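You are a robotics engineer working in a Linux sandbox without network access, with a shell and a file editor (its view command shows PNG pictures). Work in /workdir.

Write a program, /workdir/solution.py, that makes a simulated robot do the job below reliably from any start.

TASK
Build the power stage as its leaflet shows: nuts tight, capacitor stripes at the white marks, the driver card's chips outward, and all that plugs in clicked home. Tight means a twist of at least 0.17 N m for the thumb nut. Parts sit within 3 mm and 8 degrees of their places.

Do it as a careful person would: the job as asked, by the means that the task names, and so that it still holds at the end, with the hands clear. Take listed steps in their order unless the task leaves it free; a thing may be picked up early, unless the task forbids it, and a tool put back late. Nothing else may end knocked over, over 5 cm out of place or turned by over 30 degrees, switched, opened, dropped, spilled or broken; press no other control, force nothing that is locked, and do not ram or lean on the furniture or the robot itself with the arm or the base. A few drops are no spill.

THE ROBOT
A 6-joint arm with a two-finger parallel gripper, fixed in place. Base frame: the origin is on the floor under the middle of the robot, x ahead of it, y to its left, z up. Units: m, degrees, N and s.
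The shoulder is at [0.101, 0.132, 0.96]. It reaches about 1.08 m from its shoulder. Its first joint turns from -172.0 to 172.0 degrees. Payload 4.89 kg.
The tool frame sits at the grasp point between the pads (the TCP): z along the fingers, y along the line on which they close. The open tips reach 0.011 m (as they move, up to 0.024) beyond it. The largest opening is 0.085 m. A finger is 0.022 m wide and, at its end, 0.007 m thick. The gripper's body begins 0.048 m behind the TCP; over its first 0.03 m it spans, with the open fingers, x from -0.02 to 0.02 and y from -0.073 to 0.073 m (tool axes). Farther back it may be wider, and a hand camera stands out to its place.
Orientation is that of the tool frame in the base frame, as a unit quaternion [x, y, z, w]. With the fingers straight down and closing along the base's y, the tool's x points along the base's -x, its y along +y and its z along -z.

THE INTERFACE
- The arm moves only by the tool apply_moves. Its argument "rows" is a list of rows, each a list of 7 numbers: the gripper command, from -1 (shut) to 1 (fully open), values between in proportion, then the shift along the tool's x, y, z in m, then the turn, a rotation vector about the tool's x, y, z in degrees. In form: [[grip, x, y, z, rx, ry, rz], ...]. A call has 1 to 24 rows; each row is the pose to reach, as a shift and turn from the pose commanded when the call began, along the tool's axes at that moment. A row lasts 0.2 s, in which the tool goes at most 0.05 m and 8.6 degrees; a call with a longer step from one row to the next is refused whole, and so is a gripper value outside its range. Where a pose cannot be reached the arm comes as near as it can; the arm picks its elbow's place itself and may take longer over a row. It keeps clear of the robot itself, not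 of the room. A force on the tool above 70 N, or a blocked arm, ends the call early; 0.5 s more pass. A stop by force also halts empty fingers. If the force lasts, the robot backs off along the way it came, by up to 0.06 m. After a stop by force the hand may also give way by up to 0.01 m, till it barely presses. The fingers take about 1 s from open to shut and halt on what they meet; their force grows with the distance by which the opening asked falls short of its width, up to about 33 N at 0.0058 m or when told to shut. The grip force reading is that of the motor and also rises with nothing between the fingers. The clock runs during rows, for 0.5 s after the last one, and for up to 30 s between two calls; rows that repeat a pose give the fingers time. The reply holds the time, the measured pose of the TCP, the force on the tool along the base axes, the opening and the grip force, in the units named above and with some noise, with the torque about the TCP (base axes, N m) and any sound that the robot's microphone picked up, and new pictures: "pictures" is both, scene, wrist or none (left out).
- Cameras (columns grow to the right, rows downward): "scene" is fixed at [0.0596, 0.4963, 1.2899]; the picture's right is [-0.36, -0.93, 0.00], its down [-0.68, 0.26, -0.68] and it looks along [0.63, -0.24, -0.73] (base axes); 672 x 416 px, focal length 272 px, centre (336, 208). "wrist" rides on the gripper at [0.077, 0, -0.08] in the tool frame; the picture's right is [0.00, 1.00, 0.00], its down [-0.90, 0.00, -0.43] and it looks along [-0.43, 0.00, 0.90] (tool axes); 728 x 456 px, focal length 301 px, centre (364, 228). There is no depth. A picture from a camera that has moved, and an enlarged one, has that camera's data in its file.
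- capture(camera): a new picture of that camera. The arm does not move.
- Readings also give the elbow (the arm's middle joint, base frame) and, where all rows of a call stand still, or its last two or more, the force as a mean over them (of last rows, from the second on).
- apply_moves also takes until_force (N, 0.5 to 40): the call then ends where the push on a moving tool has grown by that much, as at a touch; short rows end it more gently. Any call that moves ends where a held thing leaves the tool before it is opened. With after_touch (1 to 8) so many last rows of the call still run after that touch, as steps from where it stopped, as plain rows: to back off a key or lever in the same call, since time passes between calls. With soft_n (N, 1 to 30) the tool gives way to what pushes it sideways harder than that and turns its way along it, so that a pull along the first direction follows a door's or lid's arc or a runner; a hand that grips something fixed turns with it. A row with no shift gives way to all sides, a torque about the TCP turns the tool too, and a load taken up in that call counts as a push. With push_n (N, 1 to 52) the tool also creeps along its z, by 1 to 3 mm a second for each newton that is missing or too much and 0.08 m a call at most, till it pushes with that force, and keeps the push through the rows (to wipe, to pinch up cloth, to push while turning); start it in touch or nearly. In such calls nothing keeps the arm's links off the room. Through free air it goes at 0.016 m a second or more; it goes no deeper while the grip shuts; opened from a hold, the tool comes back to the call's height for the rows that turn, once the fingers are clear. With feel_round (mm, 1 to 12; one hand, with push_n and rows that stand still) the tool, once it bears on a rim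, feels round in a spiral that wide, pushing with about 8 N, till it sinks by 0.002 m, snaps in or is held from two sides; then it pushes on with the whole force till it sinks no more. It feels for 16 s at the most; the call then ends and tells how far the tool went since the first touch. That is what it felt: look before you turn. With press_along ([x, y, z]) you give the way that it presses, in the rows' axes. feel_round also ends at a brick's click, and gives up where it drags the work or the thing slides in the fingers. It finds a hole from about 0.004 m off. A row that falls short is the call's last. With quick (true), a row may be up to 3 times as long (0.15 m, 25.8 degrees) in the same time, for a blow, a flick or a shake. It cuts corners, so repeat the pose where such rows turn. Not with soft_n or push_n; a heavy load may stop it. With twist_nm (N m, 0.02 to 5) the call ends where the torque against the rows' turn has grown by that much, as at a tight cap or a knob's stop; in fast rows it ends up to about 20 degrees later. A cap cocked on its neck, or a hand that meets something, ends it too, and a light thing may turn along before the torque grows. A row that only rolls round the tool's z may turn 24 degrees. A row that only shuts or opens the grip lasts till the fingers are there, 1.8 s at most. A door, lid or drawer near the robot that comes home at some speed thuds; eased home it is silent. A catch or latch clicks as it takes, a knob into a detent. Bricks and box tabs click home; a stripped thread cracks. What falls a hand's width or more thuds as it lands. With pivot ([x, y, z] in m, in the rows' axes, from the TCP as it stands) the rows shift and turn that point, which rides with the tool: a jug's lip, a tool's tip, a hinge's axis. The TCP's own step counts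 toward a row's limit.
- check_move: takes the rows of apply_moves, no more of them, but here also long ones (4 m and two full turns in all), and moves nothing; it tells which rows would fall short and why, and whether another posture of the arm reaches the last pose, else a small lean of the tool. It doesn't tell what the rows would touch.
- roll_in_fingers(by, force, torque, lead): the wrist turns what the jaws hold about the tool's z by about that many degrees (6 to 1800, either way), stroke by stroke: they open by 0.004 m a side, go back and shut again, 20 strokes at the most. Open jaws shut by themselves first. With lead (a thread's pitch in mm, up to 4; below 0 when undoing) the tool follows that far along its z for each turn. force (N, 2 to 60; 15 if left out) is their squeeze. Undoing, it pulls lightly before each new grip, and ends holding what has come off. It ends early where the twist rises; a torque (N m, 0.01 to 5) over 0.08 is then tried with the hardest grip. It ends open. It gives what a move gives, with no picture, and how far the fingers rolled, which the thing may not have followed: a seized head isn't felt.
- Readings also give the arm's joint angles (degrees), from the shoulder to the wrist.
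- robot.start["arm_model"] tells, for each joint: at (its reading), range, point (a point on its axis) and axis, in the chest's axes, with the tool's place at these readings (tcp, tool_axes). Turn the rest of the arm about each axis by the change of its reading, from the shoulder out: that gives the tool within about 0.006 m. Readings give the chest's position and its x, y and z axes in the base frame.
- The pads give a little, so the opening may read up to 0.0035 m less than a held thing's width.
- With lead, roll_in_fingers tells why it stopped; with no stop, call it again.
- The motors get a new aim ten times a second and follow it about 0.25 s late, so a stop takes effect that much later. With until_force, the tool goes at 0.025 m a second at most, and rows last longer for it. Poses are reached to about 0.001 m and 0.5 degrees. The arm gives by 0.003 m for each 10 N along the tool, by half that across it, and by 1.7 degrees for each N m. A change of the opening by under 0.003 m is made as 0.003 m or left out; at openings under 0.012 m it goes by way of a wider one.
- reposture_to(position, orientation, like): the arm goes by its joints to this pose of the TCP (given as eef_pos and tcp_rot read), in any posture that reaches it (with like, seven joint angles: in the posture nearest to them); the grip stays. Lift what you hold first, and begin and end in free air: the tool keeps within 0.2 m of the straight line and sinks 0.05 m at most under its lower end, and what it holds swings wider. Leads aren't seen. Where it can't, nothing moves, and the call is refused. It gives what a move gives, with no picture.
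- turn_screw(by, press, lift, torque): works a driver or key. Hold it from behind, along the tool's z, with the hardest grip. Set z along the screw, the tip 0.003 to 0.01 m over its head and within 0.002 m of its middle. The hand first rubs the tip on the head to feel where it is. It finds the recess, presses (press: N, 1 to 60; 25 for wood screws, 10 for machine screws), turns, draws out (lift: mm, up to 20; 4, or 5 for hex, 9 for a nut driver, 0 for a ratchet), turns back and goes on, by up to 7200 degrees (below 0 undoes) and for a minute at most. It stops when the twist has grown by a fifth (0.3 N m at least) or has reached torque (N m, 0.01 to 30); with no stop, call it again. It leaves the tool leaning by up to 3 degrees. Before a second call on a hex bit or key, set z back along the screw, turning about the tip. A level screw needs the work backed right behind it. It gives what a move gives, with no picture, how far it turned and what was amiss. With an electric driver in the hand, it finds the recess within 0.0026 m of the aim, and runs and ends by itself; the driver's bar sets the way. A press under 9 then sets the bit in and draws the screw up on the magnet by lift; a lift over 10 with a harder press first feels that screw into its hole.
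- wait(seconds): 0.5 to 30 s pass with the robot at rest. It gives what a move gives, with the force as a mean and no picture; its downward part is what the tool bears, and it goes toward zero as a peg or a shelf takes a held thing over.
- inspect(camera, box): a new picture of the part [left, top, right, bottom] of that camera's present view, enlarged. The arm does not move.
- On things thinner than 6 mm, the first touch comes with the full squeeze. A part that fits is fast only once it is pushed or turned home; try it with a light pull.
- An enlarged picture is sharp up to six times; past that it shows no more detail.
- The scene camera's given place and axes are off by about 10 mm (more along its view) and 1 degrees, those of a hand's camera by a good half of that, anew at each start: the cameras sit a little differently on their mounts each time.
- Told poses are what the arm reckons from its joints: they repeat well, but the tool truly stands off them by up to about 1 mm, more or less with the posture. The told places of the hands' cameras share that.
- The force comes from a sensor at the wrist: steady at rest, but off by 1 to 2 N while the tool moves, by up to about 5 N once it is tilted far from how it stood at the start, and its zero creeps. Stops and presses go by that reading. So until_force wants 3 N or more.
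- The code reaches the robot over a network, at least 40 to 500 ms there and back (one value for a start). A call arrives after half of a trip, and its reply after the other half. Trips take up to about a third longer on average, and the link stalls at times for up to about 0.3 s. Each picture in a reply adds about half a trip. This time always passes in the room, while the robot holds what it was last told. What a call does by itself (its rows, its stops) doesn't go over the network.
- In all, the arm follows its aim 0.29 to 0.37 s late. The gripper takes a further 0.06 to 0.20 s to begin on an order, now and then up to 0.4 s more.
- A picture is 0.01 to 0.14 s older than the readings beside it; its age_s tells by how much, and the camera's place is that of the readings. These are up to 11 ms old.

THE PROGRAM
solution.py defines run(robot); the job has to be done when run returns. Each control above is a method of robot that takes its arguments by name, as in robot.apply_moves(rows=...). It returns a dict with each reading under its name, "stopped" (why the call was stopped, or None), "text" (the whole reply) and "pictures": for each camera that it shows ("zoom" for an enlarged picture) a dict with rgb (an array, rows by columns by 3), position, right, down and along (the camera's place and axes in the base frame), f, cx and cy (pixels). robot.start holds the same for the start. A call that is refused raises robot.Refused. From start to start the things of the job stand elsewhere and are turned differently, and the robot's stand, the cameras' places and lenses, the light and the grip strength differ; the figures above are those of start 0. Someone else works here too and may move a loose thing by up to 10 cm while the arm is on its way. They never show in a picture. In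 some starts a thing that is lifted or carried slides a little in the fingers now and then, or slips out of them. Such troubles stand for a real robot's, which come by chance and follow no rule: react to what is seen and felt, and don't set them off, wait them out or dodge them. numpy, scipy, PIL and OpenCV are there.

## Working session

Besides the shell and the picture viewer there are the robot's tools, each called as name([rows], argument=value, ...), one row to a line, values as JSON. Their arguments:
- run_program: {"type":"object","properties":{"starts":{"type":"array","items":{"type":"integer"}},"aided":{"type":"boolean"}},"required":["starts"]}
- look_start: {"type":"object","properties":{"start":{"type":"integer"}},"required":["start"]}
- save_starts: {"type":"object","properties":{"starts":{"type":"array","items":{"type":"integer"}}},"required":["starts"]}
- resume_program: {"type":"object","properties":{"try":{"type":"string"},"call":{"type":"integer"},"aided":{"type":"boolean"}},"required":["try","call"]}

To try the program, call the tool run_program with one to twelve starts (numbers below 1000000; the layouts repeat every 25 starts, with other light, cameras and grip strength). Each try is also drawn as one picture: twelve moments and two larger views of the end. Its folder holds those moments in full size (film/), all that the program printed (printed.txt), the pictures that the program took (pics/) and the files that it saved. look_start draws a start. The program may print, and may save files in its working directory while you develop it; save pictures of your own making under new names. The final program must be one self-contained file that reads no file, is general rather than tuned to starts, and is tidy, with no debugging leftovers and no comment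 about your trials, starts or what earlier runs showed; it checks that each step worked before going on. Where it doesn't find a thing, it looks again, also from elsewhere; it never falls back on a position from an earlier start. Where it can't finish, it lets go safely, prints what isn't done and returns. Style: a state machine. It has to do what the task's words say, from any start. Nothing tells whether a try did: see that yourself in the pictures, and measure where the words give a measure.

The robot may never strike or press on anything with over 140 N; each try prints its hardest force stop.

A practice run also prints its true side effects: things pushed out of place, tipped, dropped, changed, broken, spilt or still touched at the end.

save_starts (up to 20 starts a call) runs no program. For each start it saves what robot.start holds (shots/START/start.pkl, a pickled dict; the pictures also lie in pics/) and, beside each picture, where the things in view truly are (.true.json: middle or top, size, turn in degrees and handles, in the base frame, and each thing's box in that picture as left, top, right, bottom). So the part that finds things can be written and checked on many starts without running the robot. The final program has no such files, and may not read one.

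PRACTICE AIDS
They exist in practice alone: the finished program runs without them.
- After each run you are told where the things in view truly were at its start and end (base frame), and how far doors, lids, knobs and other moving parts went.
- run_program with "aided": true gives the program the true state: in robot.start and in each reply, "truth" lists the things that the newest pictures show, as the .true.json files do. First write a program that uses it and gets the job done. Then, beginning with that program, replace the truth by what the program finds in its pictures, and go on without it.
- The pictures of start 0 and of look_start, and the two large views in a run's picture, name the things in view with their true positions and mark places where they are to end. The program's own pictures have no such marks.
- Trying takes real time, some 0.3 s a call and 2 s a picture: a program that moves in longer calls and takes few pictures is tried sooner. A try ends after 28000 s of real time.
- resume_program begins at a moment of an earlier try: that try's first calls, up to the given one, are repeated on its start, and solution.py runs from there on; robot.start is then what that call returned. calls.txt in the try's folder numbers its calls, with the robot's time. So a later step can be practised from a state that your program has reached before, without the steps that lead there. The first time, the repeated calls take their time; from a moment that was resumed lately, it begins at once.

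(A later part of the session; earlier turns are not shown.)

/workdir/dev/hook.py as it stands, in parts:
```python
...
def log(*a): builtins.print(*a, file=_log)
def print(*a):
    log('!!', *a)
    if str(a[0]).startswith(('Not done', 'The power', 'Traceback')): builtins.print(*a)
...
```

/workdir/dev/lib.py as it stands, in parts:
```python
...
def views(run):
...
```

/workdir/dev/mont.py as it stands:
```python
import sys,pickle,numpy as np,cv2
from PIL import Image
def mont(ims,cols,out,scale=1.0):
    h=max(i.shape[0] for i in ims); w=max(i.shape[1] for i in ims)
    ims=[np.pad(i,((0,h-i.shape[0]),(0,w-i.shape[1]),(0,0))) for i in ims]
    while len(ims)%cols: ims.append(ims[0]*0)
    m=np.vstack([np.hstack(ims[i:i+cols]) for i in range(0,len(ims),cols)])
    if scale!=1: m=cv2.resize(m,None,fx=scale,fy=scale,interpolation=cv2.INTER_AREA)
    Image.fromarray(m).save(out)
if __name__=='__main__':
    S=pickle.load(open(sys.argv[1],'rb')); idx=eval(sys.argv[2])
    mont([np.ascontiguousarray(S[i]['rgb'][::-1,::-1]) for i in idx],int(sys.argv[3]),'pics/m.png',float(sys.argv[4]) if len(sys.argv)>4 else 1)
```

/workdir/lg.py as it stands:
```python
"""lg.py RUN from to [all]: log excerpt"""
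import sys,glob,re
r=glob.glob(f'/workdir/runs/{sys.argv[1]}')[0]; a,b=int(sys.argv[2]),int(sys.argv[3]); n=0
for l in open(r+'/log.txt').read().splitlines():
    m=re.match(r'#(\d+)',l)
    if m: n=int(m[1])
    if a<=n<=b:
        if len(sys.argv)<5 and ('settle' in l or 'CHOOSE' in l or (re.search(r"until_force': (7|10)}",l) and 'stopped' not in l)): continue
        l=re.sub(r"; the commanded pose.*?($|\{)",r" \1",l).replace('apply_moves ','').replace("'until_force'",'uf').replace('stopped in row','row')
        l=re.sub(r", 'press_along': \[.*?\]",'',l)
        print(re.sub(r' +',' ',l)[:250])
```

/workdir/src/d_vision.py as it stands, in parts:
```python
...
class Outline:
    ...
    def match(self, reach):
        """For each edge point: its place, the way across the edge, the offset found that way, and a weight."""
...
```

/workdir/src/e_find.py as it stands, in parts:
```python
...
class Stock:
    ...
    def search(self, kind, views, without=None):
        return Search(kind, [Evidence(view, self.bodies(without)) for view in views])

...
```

```bash
cd /workdir && python3 lg.py 027_start37 20 125 | cut -c1-220 | head -90; python3 ov.py 027_start37 o63 o75 o57; cat ov.py
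```

```text
#20 t38 LOCATE plate
 plate [-270.26 38.96 9.5 ] tilt 1.0 e0.86 c2.89 -> w38 o52 1>0 cost 10 goal [-105. 0. 49.8]
#24 t75 GRASP plate
 seen plate #26 ok d[-0.35 0.35 0.08] r0.0 e0.99 c2.94 a4.83
 w38.0 held [ 0.14 -0.05 -0.03] r[-0.14 -0.1 0.07] at [-270.61 39.31 9.58]
#31 t90 ALIGN plate
 #32 {} p[-105.76 0.31 130.07] F[-0.28 -0. -0.2 ] w0.0 row 9: the held thing left the tool 
!! ALIGN: the part slipped in the fingers
#32 t93 RECOVER plate
 #34 {uf: 15} p[-105.9 0.17 175.67] F[ 0.14 -0.57 0. ] w0.0 
#34 t97 SEARCH plate
 transformer [237. -2. 22.] 92; card [310. 61. 27.] 4; capacitor [ 454. -109. 12.] 75; capacitor [ 315. -171. 19.] 92; capacitor [ 230. -149. 20.] 94; module [-279. -132. 21.] 0; module [-401. -125. 20.] 1; plate [-345. 
#38 t104 LOCATE plate
 plate [-345.71 39.19 8.91] tilt 2.6 e0.86 c2.85 -> w38 o52 3>0 cost 40 goal [-105. 0. 49.8]
#42 t114 GRASP plate
 seen plate #44 ok d[0.21 0.68 0.05] r0.0 e0.90 c3.00 a3.78
 w38.0 held [-0.38 -0.03 0.21] r[-0.15 -0.16 -0.05] at [-345.5 39.87 8.95]
#49 t131 ALIGN plate
 sight #51 moved [-0.29 0.51 -0.13] r[-0.01 0.23 -0.1 ] e0.68
 offset [-0.11 0.37 0.18]
 sight #53 moved [-0.34 -0.19 -0.59] r[-0.03 1.33 0.01] e0.77
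 offset [0.31 0.67 0.07]
#56 t146 INSERT plate
 #57 {uf: 6} p[-104.75 22.59 69.77] F[-1.62 -0.64 0.5 ] w38.1 
 let go at [-105.06 0.14 50. ] r[ -0.1 -0.18 179.96]
#59 t154 CHECK plate
 seen plate #60 ok d[-0.17 -0.19 0.52] r0.5 e0.83 c2.97 a3.53
#60 t154 LOCATE plate
 plate [-153.99 14.38 45.8 ] tilt 11.2 e0.94 c2.91 -> w38 o52 11>0 cost 116 goal [-45. 0. 46.]
#64 t161 GRASP plate
 seen plate #66 ok d[-0.04 0.48 0.06] r0.0 e0.97 c2.97 a5.01
!! GRASP: the fingers did not close on the plate
#70 t175 RECOVER plate
 #72 {uf: 15} p[-166.89 14.72 112.47] F[-0.92 -0.36 -0.3 ] w8.1 
#72 t179 LOCATE plate
 plate [-158.73 14.34 45.26] tilt 10.1 e0.82 c2.93 -> w38 o52 10>0 cost 126 goal [-45. 0. 46.]
#76 t185 GRASP plate
 seen plate #78 ok d[-0.29 0.17 0.05] r0.0 e0.96 c2.99 a4.42
!! GRASP: the fingers did not close on the plate
#82 t200 RECOVER plate
 #84 {uf: 15} p[-171.3 25.88 112.57] F[-0.49 -0.64 -0.4 ] w8.1 
#84 t205 LOCATE plate
 plate [-157.15 14.43 45.24] tilt 10.4 e0.90 c2.40 -> w38 o52 10>0 cost 127 goal [-45. 0. 46.]
#88 t211 GRASP plate
 seen plate #90 ok d[-0.03 0.5 0.08] r0.0 e0.92 c2.94 a5.01
!! GRASP: the fingers did not close on the plate
#94 t224 RECOVER plate
 #96 {uf: 15} p[-168.41 2.13 112.67] F[-1.2 -0.64 -0.4 ] w8.1 
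#96 t228 LOCATE plate
 plate [-159.07 14.94 44.68] tilt 9.7 e0.86 c2.90 -> w38 o52 10>0 cost 138 goal [-45. 0. 46.]
#100 t235 GRASP plate
 seen plate #102 ok d[-0.34 0.63 0.05] r0.0 e0.99 c2.98 a3.64
!! GRASP: the fingers did not close on the plate
#106 t248 RECOVER plate
 #108 {uf: 15} p[-170.91 38.61 112.37] F[-1.13 -0.43 -0.5 ] w8.1 
#108 t252 LOCATE plate
 plate [-160.66 14.89 45.46] tilt 9.1 e0.90 c2.87 -> w38 o52 9>0 cost 155 goal [-45. 0. 46.]
#112 t258 GRASP plate
 seen plate #114 ok d[-0.68 -0.15 0.03] r0.0 e0.99 c2.97 a4.42
!! GRASP: the fingers did not close on the plate
#118 t273 RECOVER plate
 #120 {uf: 15} p[-172.08 26.37 113.07] F[-0.78 -0.36 0. ] w8.1 
#120 t277 LOCATE plate
!! LOCATE: no way to take the plate
#124 t284 RECOVER plate
 #126 {uf: 15} p[-91.4 -26.94 224.87] F[0.35 0.5 0. ] w85.3 
"""ov.py run a b ... : o123 overlay, f3 film frame, 123 picture by call number (views.pkl)"""
exec(open('/workdir/dev/lib.py').read())
r='/workdir/runs/'+sys.argv[1]; ims=[]; V=None
for a in sys.argv[2:]:
    if a.startswith('o'): ims.append(np.array(Image.open(f'{r}/o{int(a[1:]):04d}.jpg')))
    elif a.startswith('f'): ims.append(np.array(Image.open(sorted(glob.glob(f'{r}/film/*'))[int(a[1:])]).convert('RGB')))
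    else:
        V=V or views(os.path.basename(r)); n=min(V,key=lambda k:abs(k-int(a)))
        im=np.ascontiguousarray(V[n].rgb[::-1,::-1]); cv2.putText(im,str(n),(5,20),0,.7,(255,255,0),2); ims.append(im)
ims=[cv2.resize(i,(728,456)) for i in ims]
mont(ims,2 if len(ims)<=4 else 3,'/workdir/pics/m.png',(0.8 if len(ims)<=4 else 0.7))Traceback (most recent call last):
  File "/workdir/ov.py", line 5, in <module>
    if a.startswith('o'): ims.append(np.array(Image.open(f'{r}/o{int(a[1:]):04d}.jpg')))
                                              ~~~~~~~~~~^^^^^^^^^^^^^^^^^^^^^^^^^^^^^^
    fp = builtins.open(filename, "rb")
FileNotFoundError: [Errno 2] No such file or directory: '/workdir/runs/027_start37/o0063.jpg'
```

```bash
cd /workdir && ls runs/027_start37 | grep jpg | head -20; python3 ov.py 027_start37 62 63 66 78
```

```text
o0051.jpg
o0053.jpg
o0189.jpg
o0206.jpg
o0208.jpg
o0230.jpg
o0275.jpg
o0292.jpg
o0294.jpg
o0298.jpg
o0300.jpg
o0304.jpg
o0327.jpg
o0329.jpg
o0337.jpg
o0339.jpg
o0343.jpg
o0366.jpg
o0368.jpg
o0372.jpg
```

View /workdir/pics/m.png

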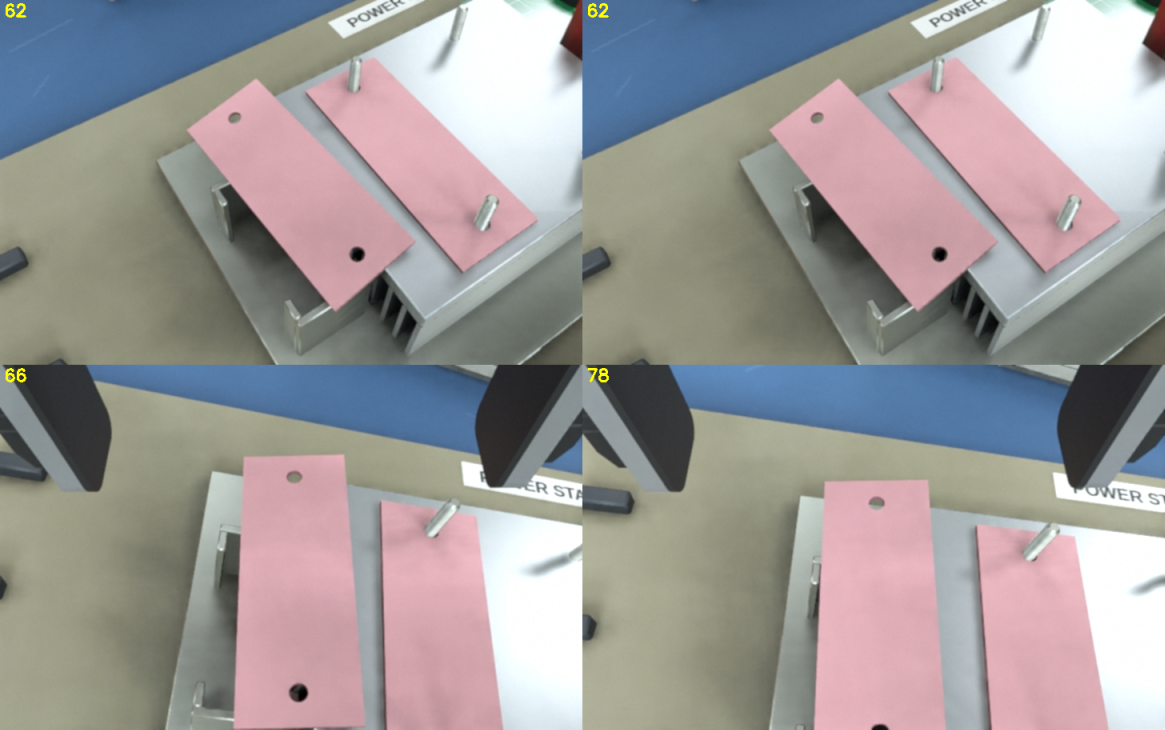

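```bash
cd /workdir && python3 lg.py 027_start42 20 130 | cut -c1-200 | head -70; python3 ov.py 027_start42 36 40 62 66
```

```text
#20 t34 LOCATE plate
 plate [-270.05 39.98 9.66] tilt 1.2 e0.89 c2.92 -> w38 o52 1>0 cost 10 goal [-105. 0. 49.8]
#24 t66 GRASP plate
 seen plate #26 ok d[-0.48 0.12 0.05] r0.0 e0.98 c2.98 a5.01
 w38.0 held [ 0.52 -0.01 0.21] r[-0.04 -0.47 -0.11] at [-270.53 40.1 9.71]
#31 t81 ALIGN plate
!! DROP plate ('travel', 0.8728933181122107) [-104. 0. 110.]
!! ALIGN: dropped on purpose
#36 t90 RECOVER plate
 #38 {uf: 15} p[-104.4 0.94 189.41] F[ 0.14 0.42 -0.2 ] w0.0 
#38 t94 SEARCH plate
 transformer [255. -32. 23.] 95; card [310. 61. 26.] 2; capacitor [ 248. -178. 13.] 90; capacitor [ 340. -130. 19.] 89; capacitor [537. -49. 6.] 87; module [-334. -110. 21.] 1; module [-239. -114. 20.
#42 t100 LOCATE plate
 plate [-344.96 40. 9.82] tilt 1.2 e0.89 c2.92 -> w38 o52 1>0 cost 10 goal [-105. 0. 49.8]
#46 t108 GRASP plate
 seen plate #48 ok d[-0.39 0.04 0.03] r0.0 e0.99 c2.97 a4.81
 w38.0 held [ 0.24 -0.01 -0.06] r[-0.03 -0.23 0.16] at [-345.35 40.04 9.85]
#53 t123 ALIGN plate
 sight #55 moved [-0.32 -0.58 -0.02] r[-0.01 0.04 -0.18] e0.79
 offset [0.03 0.21 0.21]
 sight #57 moved [0.08 0.04 0.03] r[-0.08 0.11 0.01] e0.79
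 offset [-0.16 0.09 0.15]
#59 t133 INSERT plate
 #60 {uf: 6} p[-106.38 0.24 88.91] F[0.07 0.35 0. ] w37.8 row 5: F was asked 
 #61 {'push_n': 9, 'feel_round': 3} p[-106.1 -0.33 70.01] F[-0.57 0.28 0.6 ] w37.8 row 2: it sank and bears again, or is held from two sides {'the tool went since the first touch': [-0.0003, -0.0004, 
 #63 {uf: 6} p[-105.81 0.09 71.01] F[-0.29 -2.69 6.5 ] w37.8 
 let go at [-105.13 0.32 51.45] r[ -0.49 -0.81 179.98]
#65 t150 CHECK plate
 seen plate #66 ok d[-0.71 -0.2 0.1 ] r0.3 e0.87 c2.61 a0.68
#66 t150 LOCATE plate
!! The plate is not where it was.
#70 t157 SEARCH plate
 transformer [255. -32. 23.] 95; card [310. 61. 26.] 2; capacitor [ 248. -178. 13.] 90; capacitor [ 340. -130. 19.] 89; capacitor [537. -49. 6.] 87; red bar [ 122. -127. 10.] 1; blue bar [ 98. -188. 9
#74 t166 SEARCH plate
 transformer [255. -32. 23.] 95; card [310. 61. 26.] 2; capacitor [ 248. -178. 13.] 90; capacitor [ 340. -130. 19.] 89; capacitor [537. -49. 6.] 87; red bar [ 122. -127. 10.] 1; blue bar [ 98. -188. 9
#78 t177 SEARCH plate
 transformer [255. -32. 23.] 95; card [310. 61. 26.] 2; capacitor [ 248. -178. 13.] 90; capacitor [ 340. -130. 19.] 89; capacitor [537. -49. 6.] 87; red bar [ 122. -127. 10.] 1; blue bar [ 98. -188. 9
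#82 t186 SEARCH plate
 transformer [257. -31. 19.] 93; card [310. 61. 26.] 2; capacitor [ 248. -178. 13.] 90; capacitor [ 340. -130. 19.] 89; capacitor [537. -49. 6.] 87; red bar [ 122. -127. 10.] 1; blue bar [ 98. -188. 9
#86 t194 SEARCH plate
 transformer [257. -31. 19.] 93; card [310. 61. 26.] 2; capacitor [ 248. -178. 13.] 90; capacitor [ 340. -130. 19.] 89; capacitor [537. -49. 6.] 87; red bar [ 122. -127. 10.] 1; blue bar [ 98. -188. 9
#90 t202 SEARCH plate
 transformer [255. -30. 21.] 91; card [310. 61. 26.] 2; capacitor [ 340. -130. 19.] 89; capacitor [537. -49. 6.] 87; red bar [ 115. -125. 16.] 2; blue bar [ 98. -188. 8.] 86; fan [-400. -54. 30.] 0; r
#94 t212 SEARCH plate
 transformer [255. -30. 21.] 91; card [310. 61. 26.] 2; capacitor [ 340. -130. 19.] 89; capacitor [537. -49. 6.] 87; red bar [ 115. -125. 16.] 2; blue bar [ 98. -188. 8.] 86; fan [-400. -55. 30.] 0; r
#98 t223 SEARCH plate
 transformer [255. -30. 21.] 91; card [310. 61. 26.] 2; capacitor [ 340. -130. 19.] 89; capacitor [537. -49. 6.] 87; red bar [ 115. -125. 16.] 2; blue bar [ 98. -188. 8.] 86; fan [-399. -54. 30.] 1; r
#102 t232 LOCATE plate
!! The plate is not where it was.
#106 t238 SEARCH plate
 transformer [255. -30. 21.] 91; card [310. 61. 26.] 2; capacitor [ 340. -130. 19.] 89; capacitor [537. -49. 6.] 87; red bar [ 115. -125. 16.] 2; blue bar [ 98. -188. 8.] 86; fan [-399. -54. 30.] 1; r
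#110 t247 SEARCH plate
 transformer [254. -31. 22.] 93; card [310. 60. 26.] 5; capacitor [ 343. -131. 14.] 89; capacitor [541. -50. 6.] 88; red bar [ 115. -125. 16.] 2; blue bar [ 98. -188. 8.] 86; fan [-399. -54. 30.] 1; r
#114 t258 SEARCH plate
 transformer [254. -31. 21.] 93; card [310. 60. 26.] 5; capacitor [ 339. -128. 17.] 87; capacitor [541. -50. 6.] 88; red bar [ 115. -125. 16.] 1; blue bar [ 98. -188. 8.] 86; fan [-399. -54. 30.] 1; r
#118 t266 SEARCH plate
 transformer [254. -31. 21.] 93; card [310. 60. 25.] 5; capacitor [ 339. -128. 17.] 87; capacitor [539. -49. 4.] 91; red bar [ 115. -125. 16.] 1; blue bar [ 98. -188. 8.] 86; fan [-399. -54. 30.] 1; r
#122 t272 SEARCH plate
 transformer [254. -31. 21.] 93; card [310. 60. 25.] 5; capacitor [ 339. -128. 17.] 89; capacitor [536. -49. 7.] 89; red bar [ 115. -125. 16.] 1; blue bar [ 98. -188. 8.] 86; fan [-399. -54. 30.] 1; r
#126 t281 SEARCH plate
 transformer [254. -31. 21.] 93; card [310. 60. 25.] 5; capacitor [ 339. -128. 17.] 89; capacitor [536. -49. 7.] 89; red bar [ 115. -125. 16.] 1; blue bar [ 98. -188. 8.] 86; fan [-399. -54. 30.] 1; r
#130 t292 SEARCH plate
 transformer [254. -31. 21.] 93; card [310. 60. 25.] 5; capacitor [ 339. -128. 17.] 89; capacitor [536. -49. 7.] 89; red bar [ 115. -125. 16.] 1; blue bar [ 98. -188. 8.] 86; fan [-400. -55. 30.] 0; r
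```

View /workdir/pics/m.png

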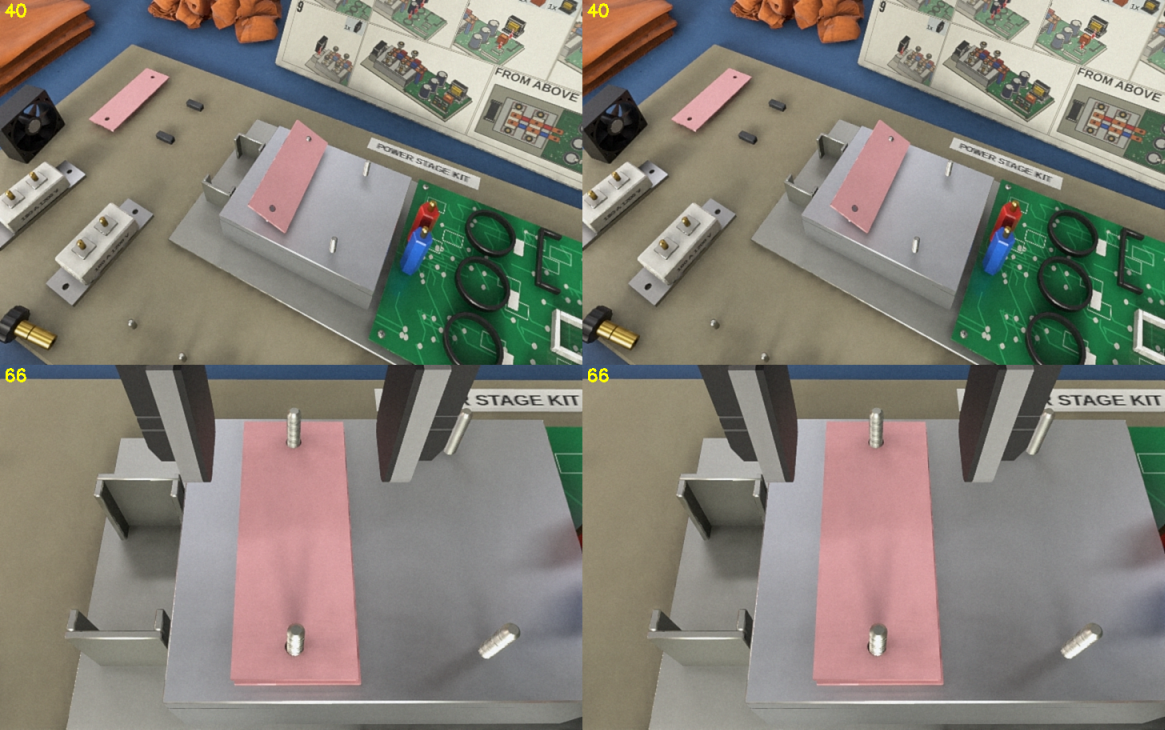

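```bash
cd /workdir && cat dev/x_drop.py dev/hook.py mk.py; python3 lg.py 027_start43 274 292 | cut -c1-260; python3 lg.py 027_start44 748 768 | cut -c1-200; python3 lg.py 027_start42 420 434 | cut -c1-200
```

```text
# deliberate drops, to practise the recovery
import random
DROP_P = 0.5
_rnd = random.Random(int(time.time() * 1000) % 100000 + os.getpid())
_state = dict(job=None, at=None, done=set())
_grasp = Job.grasp
def grasp(s):
    _state['at'] = None; nxt = _grasp(s); _state['job'] = s
    if s.held is not None and id(s.seat) not in _state['done'] and (nxt is State.ALIGN or _rnd.random() < 0.3):
        _state['done'].add(id(s.seat))
        if _rnd.random() < DROP_P: _state['at'] = _rnd.choice([('travel', _rnd.uniform(0.1, 0.7)), ('travel', _rnd.uniform(0.6, 1)), ('travel', 1), ('settle', 1), ('settle', 1)]) if nxt is State.ALIGN else ('travel', _rnd.uniform(0.1, 1))
    return nxt
Job.grasp = grasp
def _drop(a):
    j = _state['job']; log('!! DROP', j.held.kind, _state['at'], (a.tool @ j.held.T @ pose(j.held.shape.middle))[:3, 3].round()); _state['at'] = None
    a.grip(min(a.opening + 7, OPEN)); a.run([a.tool] * 2); a.move(shifted(a.tool, 15 * Z)); a.grip(0)
    raise Trouble('dropped on purpose')
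_travel = Arm.travel
def travel(a, goal, room, held=None):
    if held is None or not _state['at'] or _state['at'][0] != 'travel': return _travel(a, goal, room, held)
    poses = a.route(goal, room, held); a.follow(poses[:max(1, round(len(poses) * _state['at'][1]))]); _drop(a)
Arm.travel = travel
_settle2 = Arm.settle
def settle(a, T, *k):
    if not _state['at'] or _state['at'][0] != 'settle': return _settle2(a, T, *k)
    a.move(shifted(T, _rnd.uniform(0, 15) * Z)); _drop(a)
Arm.settle = settle
_finish = Job.finish
def finish(s):
    seat = s.seat
    if seat is None or seat.part is not None or seat not in s.seats: return _finish(s)
    log('!! GIVE UP', seat.kind)
    if s.held: s.put_aside()
    early = ('plate', 'module')
    s.seats = [x for x in s.seats if x is not seat and not (seat.kind in early and x.part is None and x.kind in early + ('nut', 'red bar', 'blue bar'))]
    s.troubles, s.tried, s.searched, s.seat = 0, [], [0] * 0, None
    s.steps = 0
    return State.CHOOSE
Job.finish = finish
LIMIT = 1500


# ======== development hooks
import pickle, time, os, builtins, traceback
np.set_printoptions(suppress=True, linewidth=200, precision=2)
_log = open('log.txt', 'w', buffering=1)
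def log(*a): builtins.print(*a, file=_log)
def print(*a):
    log('!!', *a)
    if str(a[0]).startswith(('Not done', 'The power', 'Traceback')): builtins.print(*a)
LIMIT = 1100
class Proxy:
    def __init__(s, r): s.r, s.start, s.Refused, s.n, s.arm = r, r.start, r.Refused, 0, None
    def __getattr__(s, name):
        def call(**k):
            s.n += 1
            if s.n > LIMIT: raise RuntimeError('call limit')
            out = getattr(s.r, name)(**k)
            if name not in ('inspect', 'capture') and s.arm is not None:
                opts = {a: b for a, b in k.items() if a not in ('rows', 'press_along')}
                extra = {a: b for a, b in out.items() if not a.startswith('stopped') and a not in ('stopped','text','t','eef_pos','tcp_rot','contact_force','mean force','wrist_torque','grip_width','gripper_force','joint angles','elbow','pictures','chest position','chest axes','truth',"joints allow a turn about the tool's z of")}
                p = apply(inv(s.arm.station), np.array(out['eef_pos']) * 1000)
                if opts or out['stopped'] or extra or np.linalg.norm(out['contact_force']) > 6:
                    log(f"   #{s.n} {name} {opts} p{p} F{s.arm.station[:3,:3].T @ out['contact_force']} w{out['grip_width']*1000:.1f} {(out['stopped'] or '').replace('the force on the tool changed by as much as', 'F')[:170]} {extra or ''}")
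                if name == 'roll_in_fingers' and VERBOSE: log(out['wrist_torque'], out['text'].split('1.0]]')[-1])
            return out
        return call
def _over(v, bs, name, depth=None):
    im = v.rgb.copy()
    for b in bs:
        for p in v.project(apply(b.T, Outline(v, b, depth).rows[:, :3]))[0]:
            cv2.circle(im, (int(p[0] * 16), int(p[1] * 16)), 10, (255, 0, 255), -1, cv2.LINE_AA, 4)
    cv2.imwrite(name, np.ascontiguousarray(im[::-1, ::-1, ::-1]))
def _pp(T): return f"{T[:3,3]} r{rotvec(T[:3,:3])}"
_picture = Arm.picture
def picture(s, *a, **k):
    v = _picture(s, *a, **k); s.last = v; v.n = s.robot.n
    with open('views.pkl', 'ab') as f: pickle.dump(dict(n=v.n, f=v.f, pr=v.principal, T=v.T, tool=s.tool, w=s.opening), f)
    return v
Arm.picture = picture
_sight = Job.sight
def sight(s, *a):
    before = s.held.T.copy()
    try: return _sight(s, *a)
    finally:
        d = s.held.T @ inv(before)
        log(f"   sight #{s.arm.last.n} moved {apply(s.held.T, s.held.shape.middle) - apply(before, s.held.shape.middle)} r{rotvec(d[:3,:3])} e{s.held.edges:.2f}")
        _over(s.arm.last, [Body(s.held.shape, s.arm.tool @ s.held.T)] + ([CHASSIS] if s.move.seated else []), f'o{s.arm.last.n:04d}.jpg')
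Job.sight = sight
_off = Job.seat_offset
def seat_offset(s, v):
    o = _off(s, v); log('   offset', o); return o
Job.seat_offset = seat_offset
_rate = Search.rate
def rate(s, part):
    Search.last = _rate(s, part); return part
Search.rate = rate
_seen = Job.seen
def seen(s, part, views, *a):
    out = _seen(s, part, views, *a); f = Search.last
    log(f"   seen {part.kind} #{views[-1].n} {'ok' if out else 'NO'} d{f.centre - part.centre} r{gap(f.T, part.T)[1]:.1f} e{f.edges:.2f} c{f.colour:.2f} a{f.area / f.shape.least_area:.2f}")
    if not out: _over(views[-1], [f], f'o{views[-1].n:04d}.jpg')
    return out
Job.seen = seen
_letgo = Job.let_go
def let_go(s, *a):
    if s.held is not None: log('   let go at', _pp(s.arm.tool @ s.held.T))
    return _letgo(s, *a)
Job.let_go = let_go
_settle = Arm.settle
def settle(s, T, *a):
    n = s.robot.n; _settle(s, T, *a); log(f'   settle x{s.robot.n - n} err {s.tool[:3,3] - T[:3,3]} {gap(s.tool, T)[1]:.2f}')
Arm.settle = settle
def _dump(j, state):
    d = {k: v for k, v in j.__dict__.items() if k not in ('robot', 'arm')}; d['views'] = []
    a = {k: v for k, v in j.arm.__dict__.items() if k not in ('robot', 'reply', 'last')}
    shapes = {id(k.shape): n for n, k in KINDS.items()}
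    class P(pickle.Pickler):
        def persistent_id(s, o):
            if isinstance(o, Shape): return ('shape', shapes[id(o)])
            if isinstance(o, type) and globals().get(o.__name__) is o and o.__module__ == __name__: return ('class', o.__name__)
    with open(f'ck{j.robot.n:04d}.pkl', 'wb') as f: P(f).dump((state.name, d, a, j.robot.n, j.robot.start['arm_model']))
def _load(data):
    import io
    class U(pickle.Unpickler):
        def persistent_load(s, p): return KINDS[p[1]].shape if p[0] == 'shape' else globals()[p[1]]
    return U(io.BytesIO(data)).load()
_step = Job.step
def step(s, state):
    if state.name not in ('FIND_BENCH', 'CALIBRATE'):
        try: _dump(s, state)
        except Exception as e: log('dump failed', e)
    log(f"#{s.robot.n} t{s.arm.reply.get('t', 0):.0f} {state.name} {s.seat.kind if s.seat else ''}")
    if STOP and s.seat and eval(STOP): return None
    t0 = time.process_time(); nxt = _step(s, state); t0 = time.process_time() - t0
    if t0 > 20: log(f'   cpu {t0:.0f}')
    if state.name == 'INSERT' and s.held: log(f'   height {s.height():.1f}')
    if state.name == 'CALIBRATE': log('   station', s.arm.station.tolist(), 'mount', _pp(s.arm.mount))
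    if state.name in ('SURVEY', 'SEARCH'): log('   ', '; '.join(f'{p.kind} {p.centre.round()} {angle(p.T[:3,2],Z):.0f}' for p in s.stock.loose), [k for k in KINDS if s.stock.missing(k)])
    if state.name == 'LOCATE' and nxt is State.GRASP:
        p, m = s.part, s.move
        log(f'   {p.kind} {p.centre} tilt {angle(p.T[:3,2],Z):.1f} e{p.edges:.2f} c{p.colour:.2f} -> w{m.grip.hold.width} o{m.opening:.0f} {slant(p.T@m.grip.T):.0f}>{slant(m.goal@m.grip.T):.0f} cost {m.cost:.0f} goal {m.goal[:3,3]}')
    if state.name == 'GRASP' and s.held: log(f'   w{s.arm.opening} held {_pp(s.held.T @ s.move.grip.T)} at {s.part.centre}')
    return nxt
Job.step = step
def run(robot):
    r = Proxy(robot); state = State.FIND_BENCH
    if RESUME:
        import base64
        name, d, a, r.n, model = _load(base64.b64decode(RESUME))
        j = Job.__new__(Job); j.__dict__.update(d); j.robot = r; j.arm = Arm.__new__(Arm); j.arm.__dict__.update(a); j.arm.robot = r; j.arm.reply = robot.start
        r.start = dict(robot.start, arm_model=model); state = State[name]
        if PATCH: exec(PATCH, globals(), dict(j=j))
    else: j = Job(r)
    r.arm = j.arm
    try: j.run(state)
    except Exception: print(traceback.format_exc())
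"""mk.py [final] [ck=runs/x/ck0123.pkl] [stop=expr] [patch=code] [extra=file]"""
import sys,glob,base64
a=dict(x.split('=',1) if '=' in x else (x,1) for x in sys.argv[1:])
s=''.join(open(f).read() for f in sorted(glob.glob('/workdir/src/*.py')))
if 'final' not in a:
    s+=f"\nRESUME={base64.b64encode(open(a['ck'],'rb').read()) if 'ck' in a else None!r}\nSTOP={a.get('stop')!r}\nPATCH={a.get('patch')!r}\nVERBOSE={'v' in a}\n"+open('/workdir/dev/hook.py').read()
    if 'extra' in a: s+='\n'+open(a['extra']).read()
compile(s,'solution.py','exec'); open('/workdir/solution.py','w').write(s)
#274 t1109 ALIGN nut
!! DROP nut ('travel', 0.18990188169872851) [-229. -165. 152.]
 #276 {} p[-207.8 -181.96 170.46] F[-2.62 1.76 0.5 ] w31.2 {'heard': 'thud'}
!! ALIGN: dropped on purpose
#279 t1117 RECOVER nut
 #281 {uf: 15} p[-186.58 -199.76 220.36] F[-2.34 1.76 0.6 ] w0.0 
#281 t1122 SEARCH nut
 transformer [251. -70. 22.] 93; card [311. 63. 26.] 3; capacitor [ 335. -161. 17.] 91; capacitor [ 250. -156. 18.] 90; capacitor [360. -57. 18.] 87; blue bar [ 114. -171. 18.] 3; fan [-423. -50. 29.] 2; relay [296. 93. 11.] 91; red bar [ 116. -142. 
#285 t1127 LOCATE nut
!! LOCATE: no way to take the nut
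#289 t1134 RECOVER nut
 #291 {uf: 15} p[-182.55 -215.3 201.66] F[-1.49 0.35 0.1 ] w85.2 
#291 t1142 LOCATE nut
!! LOCATE: no way to take the nut
#748 t2175 ALIGN card
!! DROP card ('travel', 0.4845152732695668) [244. 12. 129.]
 #750 {} p[239.95 9.85 159.92] F[-0. -0.28 0.1 ] w12.9 {'heard': 'thud'}
!! ALIGN: dropped on purpose
#753 t2182 RECOVER card
 #755 {uf: 15} p[231.32 7.88 219.72] F[-0.85 -0.42 -0.3 ] w0.0 
#755 t2186 SEARCH card
 fan [-423. 70. 30.] 1; card [227. -35. 3.] 86 []
#759 t2193 LOCATE card
!! LOCATE: no way to take the card
#763 t2199 RECOVER card
 #765 {uf: 15} p[190.87 -67.56 186.52] F[-0. -1.13 0.1 ] w85.1 
#765 t2206 LOCATE card
!! LOCATE: no way to take the card
#424 t956 INSERT capacitor
 #425 {uf: 6} p[ 70.92 -48.44 70.71] F[-0.71 -0.42 0.4 ] w34.7 row 10: F was asked 
 height 1.9
#425 t959 PRESS capacitor
 #426 {uf: 28} p[ 71.48 -47.45 63.71] F[-2.69 -3.96 26.5 ] w34.7 {'heard': 'snap'}
 let go at [ 72.08 -46.13 12.86] r[ 0.59 -0.18 0.15]
#429 t968 CHECK capacitor
 seen capacitor #430 ok d[-0.3 0.27 0.97] r0.1 e0.97 c1.85 a1.21
#430 t968 LOCATE relay
!! LOCATE: no way to take the relay
#434 t976 RECOVER relay
 #436 {uf: 15} p[385.96 -22.66 189.01] F[-0. -2.12 -0.2 ] w85.0 
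```

```bash
cd /workdir && python3 - <<'E'
exec(open('/workdir/dev/lib.py').read())
ims=[]
for r,n in (('027_start43',285),('027_start44',759),('027_start42',430),('027_start32',140),('027_start32',925),('027_start37',285)):
    V=views(r); k=min(V,key=lambda k:abs(k-n)); im=np.ascontiguousarray(V[k].rgb[::-1,::-1]); cv2.putText(im,f'{r} {k}',(5,20),0,.7,(255,255,0),2); ims.append(cv2.resize(im,(728,456)))
mont(ims,3,'/workdir/pics/m.png',0.7)
E
```

```text
(no output)
```

View /workdir/pics/m.png

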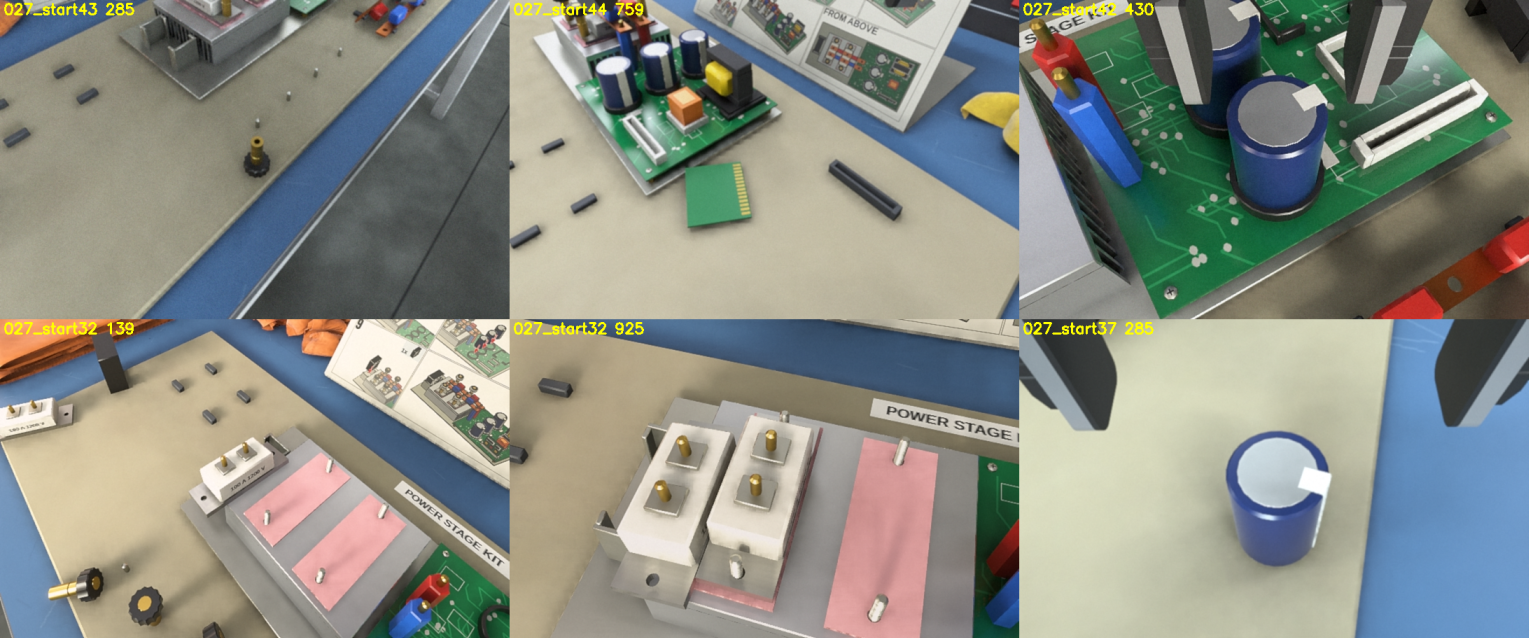

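```bash
cd /workdir && python3 - <<'E'
import glob,re,collections
cnt=collections.Counter(); car=collections.Counter(); n=0
for f in sorted(glob.glob('runs/*/log.txt')):
    L=open(f).read().split('\n')
    if not L[0].startswith('#0 '): continue
    n+=1; st=None; out=[]; k=0
    for i,l in enumerate(L):
        m=re.match(r'#(\d+) t(\d+) (\w+) (.*)',l)
        if m: st=m.groups(); 
        if m and m.group(3)=='GRASP': car[m.group(4)]+=1; k+=1
        if 'left the tool' in l or 'slipped in the fingers' in l and 'left the tool' not in L[i-1]:
            cnt[st[3]]+=1; w=re.search(r' w([\d.]+) ',l); out.append(f'{k}:{st[2][:3]}.{st[3][:5]}@{st[1]} w{w.group(1) if w else "?"}')
    if out: print(f[5:-8],k,out)
print(n,cnt,car)
E
```

```text
017_start12 17 ['13:SET.plate@548 w0.0']
019_start1 26 ['4:ALI.modul@186 w0.0', '18:ALI.relay@1534 w0.0']
019_start6 33 ['4:ALI.modul@175 w0.0', '11:SET.blue @1207 w0.0', '17:SET.capac@1457 w0.0', '22:ALI.relay@1638 w0.0', '25:SET.trans@1749 w9.7', '31:ALI.fan@2137 w22.0']
022_start12 28 ['13:ALI.capac@1400 w0.0']
022_start3 27 ['5:GRA.nut@245 w0.0', '21:SET.relay@1739 w0.0']
022_start5 26 ['10:SET.blue @1266 w0.0', '24:GRA.card@1828 w0.0']
026_start1 22 ['18:ALI.relay@1597 w0.0']
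026_start19 2 ['1:ALI.plate@87 w0.0']
026_start6 24 ['11:SET.blue @1247 w0.0', '23:ALI.fan@1763 w0.0']
027_start32 47 ['10:SET.capac@972 w0.0']
027_start37 50 ['1:ALI.plate@90 w0.0', '19:SET.capac@1109 w0.0', '22:SET.capac@1294 w0.0', '29:SET.capac@1677 w0.0', '37:SET.capac@2212 w0.0']
027_start44 34 ['13:SET.red b@1406 w0.0', '18:ALI.capac@1616 w0.0', '28:SET.trans@2040 w13.2']
52 Counter({'capacitor': 8, 'relay': 4, 'plate': 3, 'blue bar': 3, 'module': 2, 'transformer': 2, 'fan': 2, 'nut': 1, 'card': 1, 'red bar': 1}) Counter({'capacitor': 238, 'plate': 189, 'nut': 126, 'relay': 114, 'module': 82, 'transformer': 68, 'fan': 63, 'red bar': 44, 'blue bar': 36, 'card': 34})
```

```bash
cd /workdir && python3 lg.py 027_start37 438 520 | cut -c1-200 | head -60;  python3 lg.py 027_start37 612 630 | cut -c1-200 | head -20; python3 lg.py 027_start37 755 772 | cut -c1-200
```

```text
#440 t1065 LOCATE capacitor
 cpu 23
 capacitor [ 239.66 -105.01 25.97] tilt 0.3 e0.85 c2.15 -> w35 o49 0>0 cost 2 goal [ 254.91 -150.05 0. ]
#444 t1071 GRASP capacitor
 seen capacitor #446 ok d[ 0.28 -0.37 -0.01] r0.0 e0.79 c2.20 a1.16
 w35.0 held [0.13 0.33 0.16] r[0.37 0.14 0.27] at [ 239.95 -105.38 25.96]
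#451 t1109 SET_DOWN capacitor
 #452 {} p[ 247.79 -128.93 99.57] F[-0.49 -0.64 0.3 ] w0.0 row 13: the held thing left the tool 
!! SET_DOWN: the part slipped in the fingers
#452 t1112 RECOVER capacitor
 #454 {uf: 15} p[ 247.79 -129.07 144.97] F[-1.2 -0.92 0.2 ] w0.0 
#454 t1116 SEARCH capacitor
 module [-279. -132. 21.] 0; module [-401. -125. 20.] 1; red bar [ 114. -124. 14.] 1; blue bar [ 115. -170. 16.] 1; fan [-472. 41. 2.] 89; relay [ 273. -225. 5.] 91; nut [ -9. -177. 10.] 77; nut [-220
#458 t1123 LOCATE capacitor
 cpu 21
 capacitor [ 245.88 -122.12 25.99] tilt 0.5 e0.79 c2.58 -> w35 o49 0>0 cost 2 goal [ 255.08 -149.94 0. ]
#462 t1152 GRASP capacitor
 seen capacitor #465 ok d[0.8 0.2 0.01] r0.0 e0.82 c1.53 a1.21
 w34.0 held [0.14 0.15 0.22] r[ 0.17 -0.01 -0.31] at [ 246.69 -121.91 26. ]
#470 t1192 SET_DOWN capacitor
 sight #472 moved [-1. 1. -0.06] r[ 0.12 -0.13 -0. ] e0.86
 #473 {uf: 6} p[ 255.84 -151.47 57.07] F[-0.64 -0.5 -0.8 ] w34.3 
 #474 {uf: 4} p[ 255.84 -151.47 51.67] F[ 0. -0.57 0.2 ] w34.3 row 6: F was asked 
 let go at [ 255.33 -150.06 0.59] r[ 0.22 0.08 -140.29]
#476 t1204 LOCATE capacitor
 capacitor [ 255.35 -150.71 25.86] tilt 0.3 e0.84 c2.64 -> w35 o49 0>0 cost 2 goal [ 299.97 -135.09 0. ]
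#480 t1210 GRASP capacitor
 seen capacitor #482 ok d[ 0.09 -0.44 -0.01] r0.0 e0.81 c2.31 a1.22
 w34.0 held [ 0.23 -0.22 -0.03] r[-0.25 0.19 0.16] at [ 255.44 -151.16 25.85]
#487 t1243 SET_DOWN capacitor
 sight #489 moved [-0.09 1.24 -0. ] r[-0.06 -0.14 0.03] e0.86
 #490 {uf: 6} p[ 300.63 -135.23 56.77] F[-1.06 -0.21 -0.4 ] w34.3 
 #491 {uf: 4} p[ 300.41 -135.3 51.57] F[-1.06 -1.06 1.4 ] w34.3 row 6: F was asked 
 let go at [ 299.44 -135.07 0.67] r[-0.07 0.08 70.02]
#493 t1257 LOCATE capacitor
 capacitor [ 299.8 -134.93 25.65] tilt 0.6 e0.87 c2.64 -> w35 o49 1>0 cost 2 goal [300. -90.1 0. ]
#497 t1263 GRASP capacitor
 seen capacitor #499 ok d[0.33 0.28 0.04] r0.0 e0.76 c2.13 a1.14
 w35.0 held [ 0.39 -0.15 -0.17] r[-0.17 0.02 0.21] at [ 300.14 -134.65 25.68]
#504 t1294 SET_DOWN capacitor
 #505 {} p[300.65 -89.69 80.67] F[-1.13 -0.43 -0.4 ] w0.0 row 7: the held thing left the tool 
!! SET_DOWN: the part slipped in the fingers
#505 t1296 RECOVER capacitor
 #507 {uf: 15} p[300.43 -89.76 125.27] F[-0.92 -0.36 -0.6 ] w0.0 
#507 t1300 SEARCH capacitor
 module [-279. -132. 21.] 0; module [-401. -125. 20.] 1; red bar [ 114. -124. 14.] 1; blue bar [ 115. -170. 16.] 1; fan [-472. 41. 2.] 89; relay [ 275. -225. 8.] 89; nut [ -20. -176. 2.] 78; nut [-220
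#511 t1306 LOCATE capacitor
 capacitor [299.88 -90.1 25.79] tilt 0.3 e0.83 c2.44 -> w35 o49 0>0 cost 1 goal [300.03 -90.09 0. ]
#515 t1330 GRASP capacitor
 seen capacitor #517 ok d[-0.09 0.33 0.02] r0.0 e0.78 c2.48 a1.14
 w34.0 held [ 0.39 -0.31 0.21] r[-0.35 -0.18 0.26] at [299.79 -89.77 25.81]
#614 t1636 LOCATE capacitor
 cpu 22
 capacitor [389.7 -89.27 25.69] tilt 0.3 e0.88 c2.60 -> w35 o49 0>0 cost 3 goal [ 389.9 -150. 0. ]
#618 t1642 GRASP capacitor
 seen capacitor #620 ok d[0.08 0.44 0.03] r0.0 e0.81 c2.53 a1.22
 w35.0 held [-0.12 -0.01 0.4 ] r[-0.01 -0.39 -0.22] at [389.78 -88.83 25.71]
#625 t1677 SET_DOWN capacitor
 #626 {} p[ 390.17 -144.89 100.17] F[-0.57 -0.14 0.4 ] w0.0 row 9: the held thing left the tool 
!! SET_DOWN: the part slipped in the fingers
#626 t1679 RECOVER capacitor
 #628 {uf: 15} p[ 390.1 -144.96 145.37] F[-0.63 -0.92 0.7 ] w0.0 
#628 t1684 SEARCH capacitor
 module [-279. -132. 21.] 0; module [-401. -125. 20.] 1; red bar [ 109. -122. 12.] 2; blue bar [ 115. -170. 16.] 1; fan [-472. 41. 2.] 89; relay [ 275. -225. 8.] 89; nut [-220. -182. 6.] 77; plate [-1
#756 t2169 LOCATE capacitor
 cpu 22
 capacitor [-330.13 -44.53 25.86] tilt 0.2 e0.89 c2.62 -> w35 o49 0>0 cost 2 goal [-375.09 -45.03 0. ]
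#760 t2175 GRASP capacitor
 seen capacitor #762 ok d[0.01 0.23 0.02] r0.0 e0.87 c2.75 a1.11
 w34.0 held [ 0.52 -0.12 -0.07] r[-0.13 0.37 0.01] at [-330.12 -44.3 25.88]
#767 t2212 SET_DOWN capacitor
 #768 {} p[-369.32 -44.3 99.47] F[ 0. -0.42 1.1 ] w0.0 row 9: the held thing left the tool 
!! SET_DOWN: the part slipped in the fingers
#768 t2215 RECOVER capacitor
 #770 {uf: 15} p[-369.46 -44.72 144.67] F[-0.63 -1.06 1.8 ] w0.0 
#770 t2219 SEARCH capacitor
 module [-279. -132. 21.] 0; module [-402. -125. 20.] 1; red bar [ 109. -122. 12.] 2; blue bar [ 115. -170. 16.] 1; fan [-470. 41. 2.] 90; relay [ 275. -225. 8.] 89; nut [-220. -182. 6.] 77; plate [-1
```

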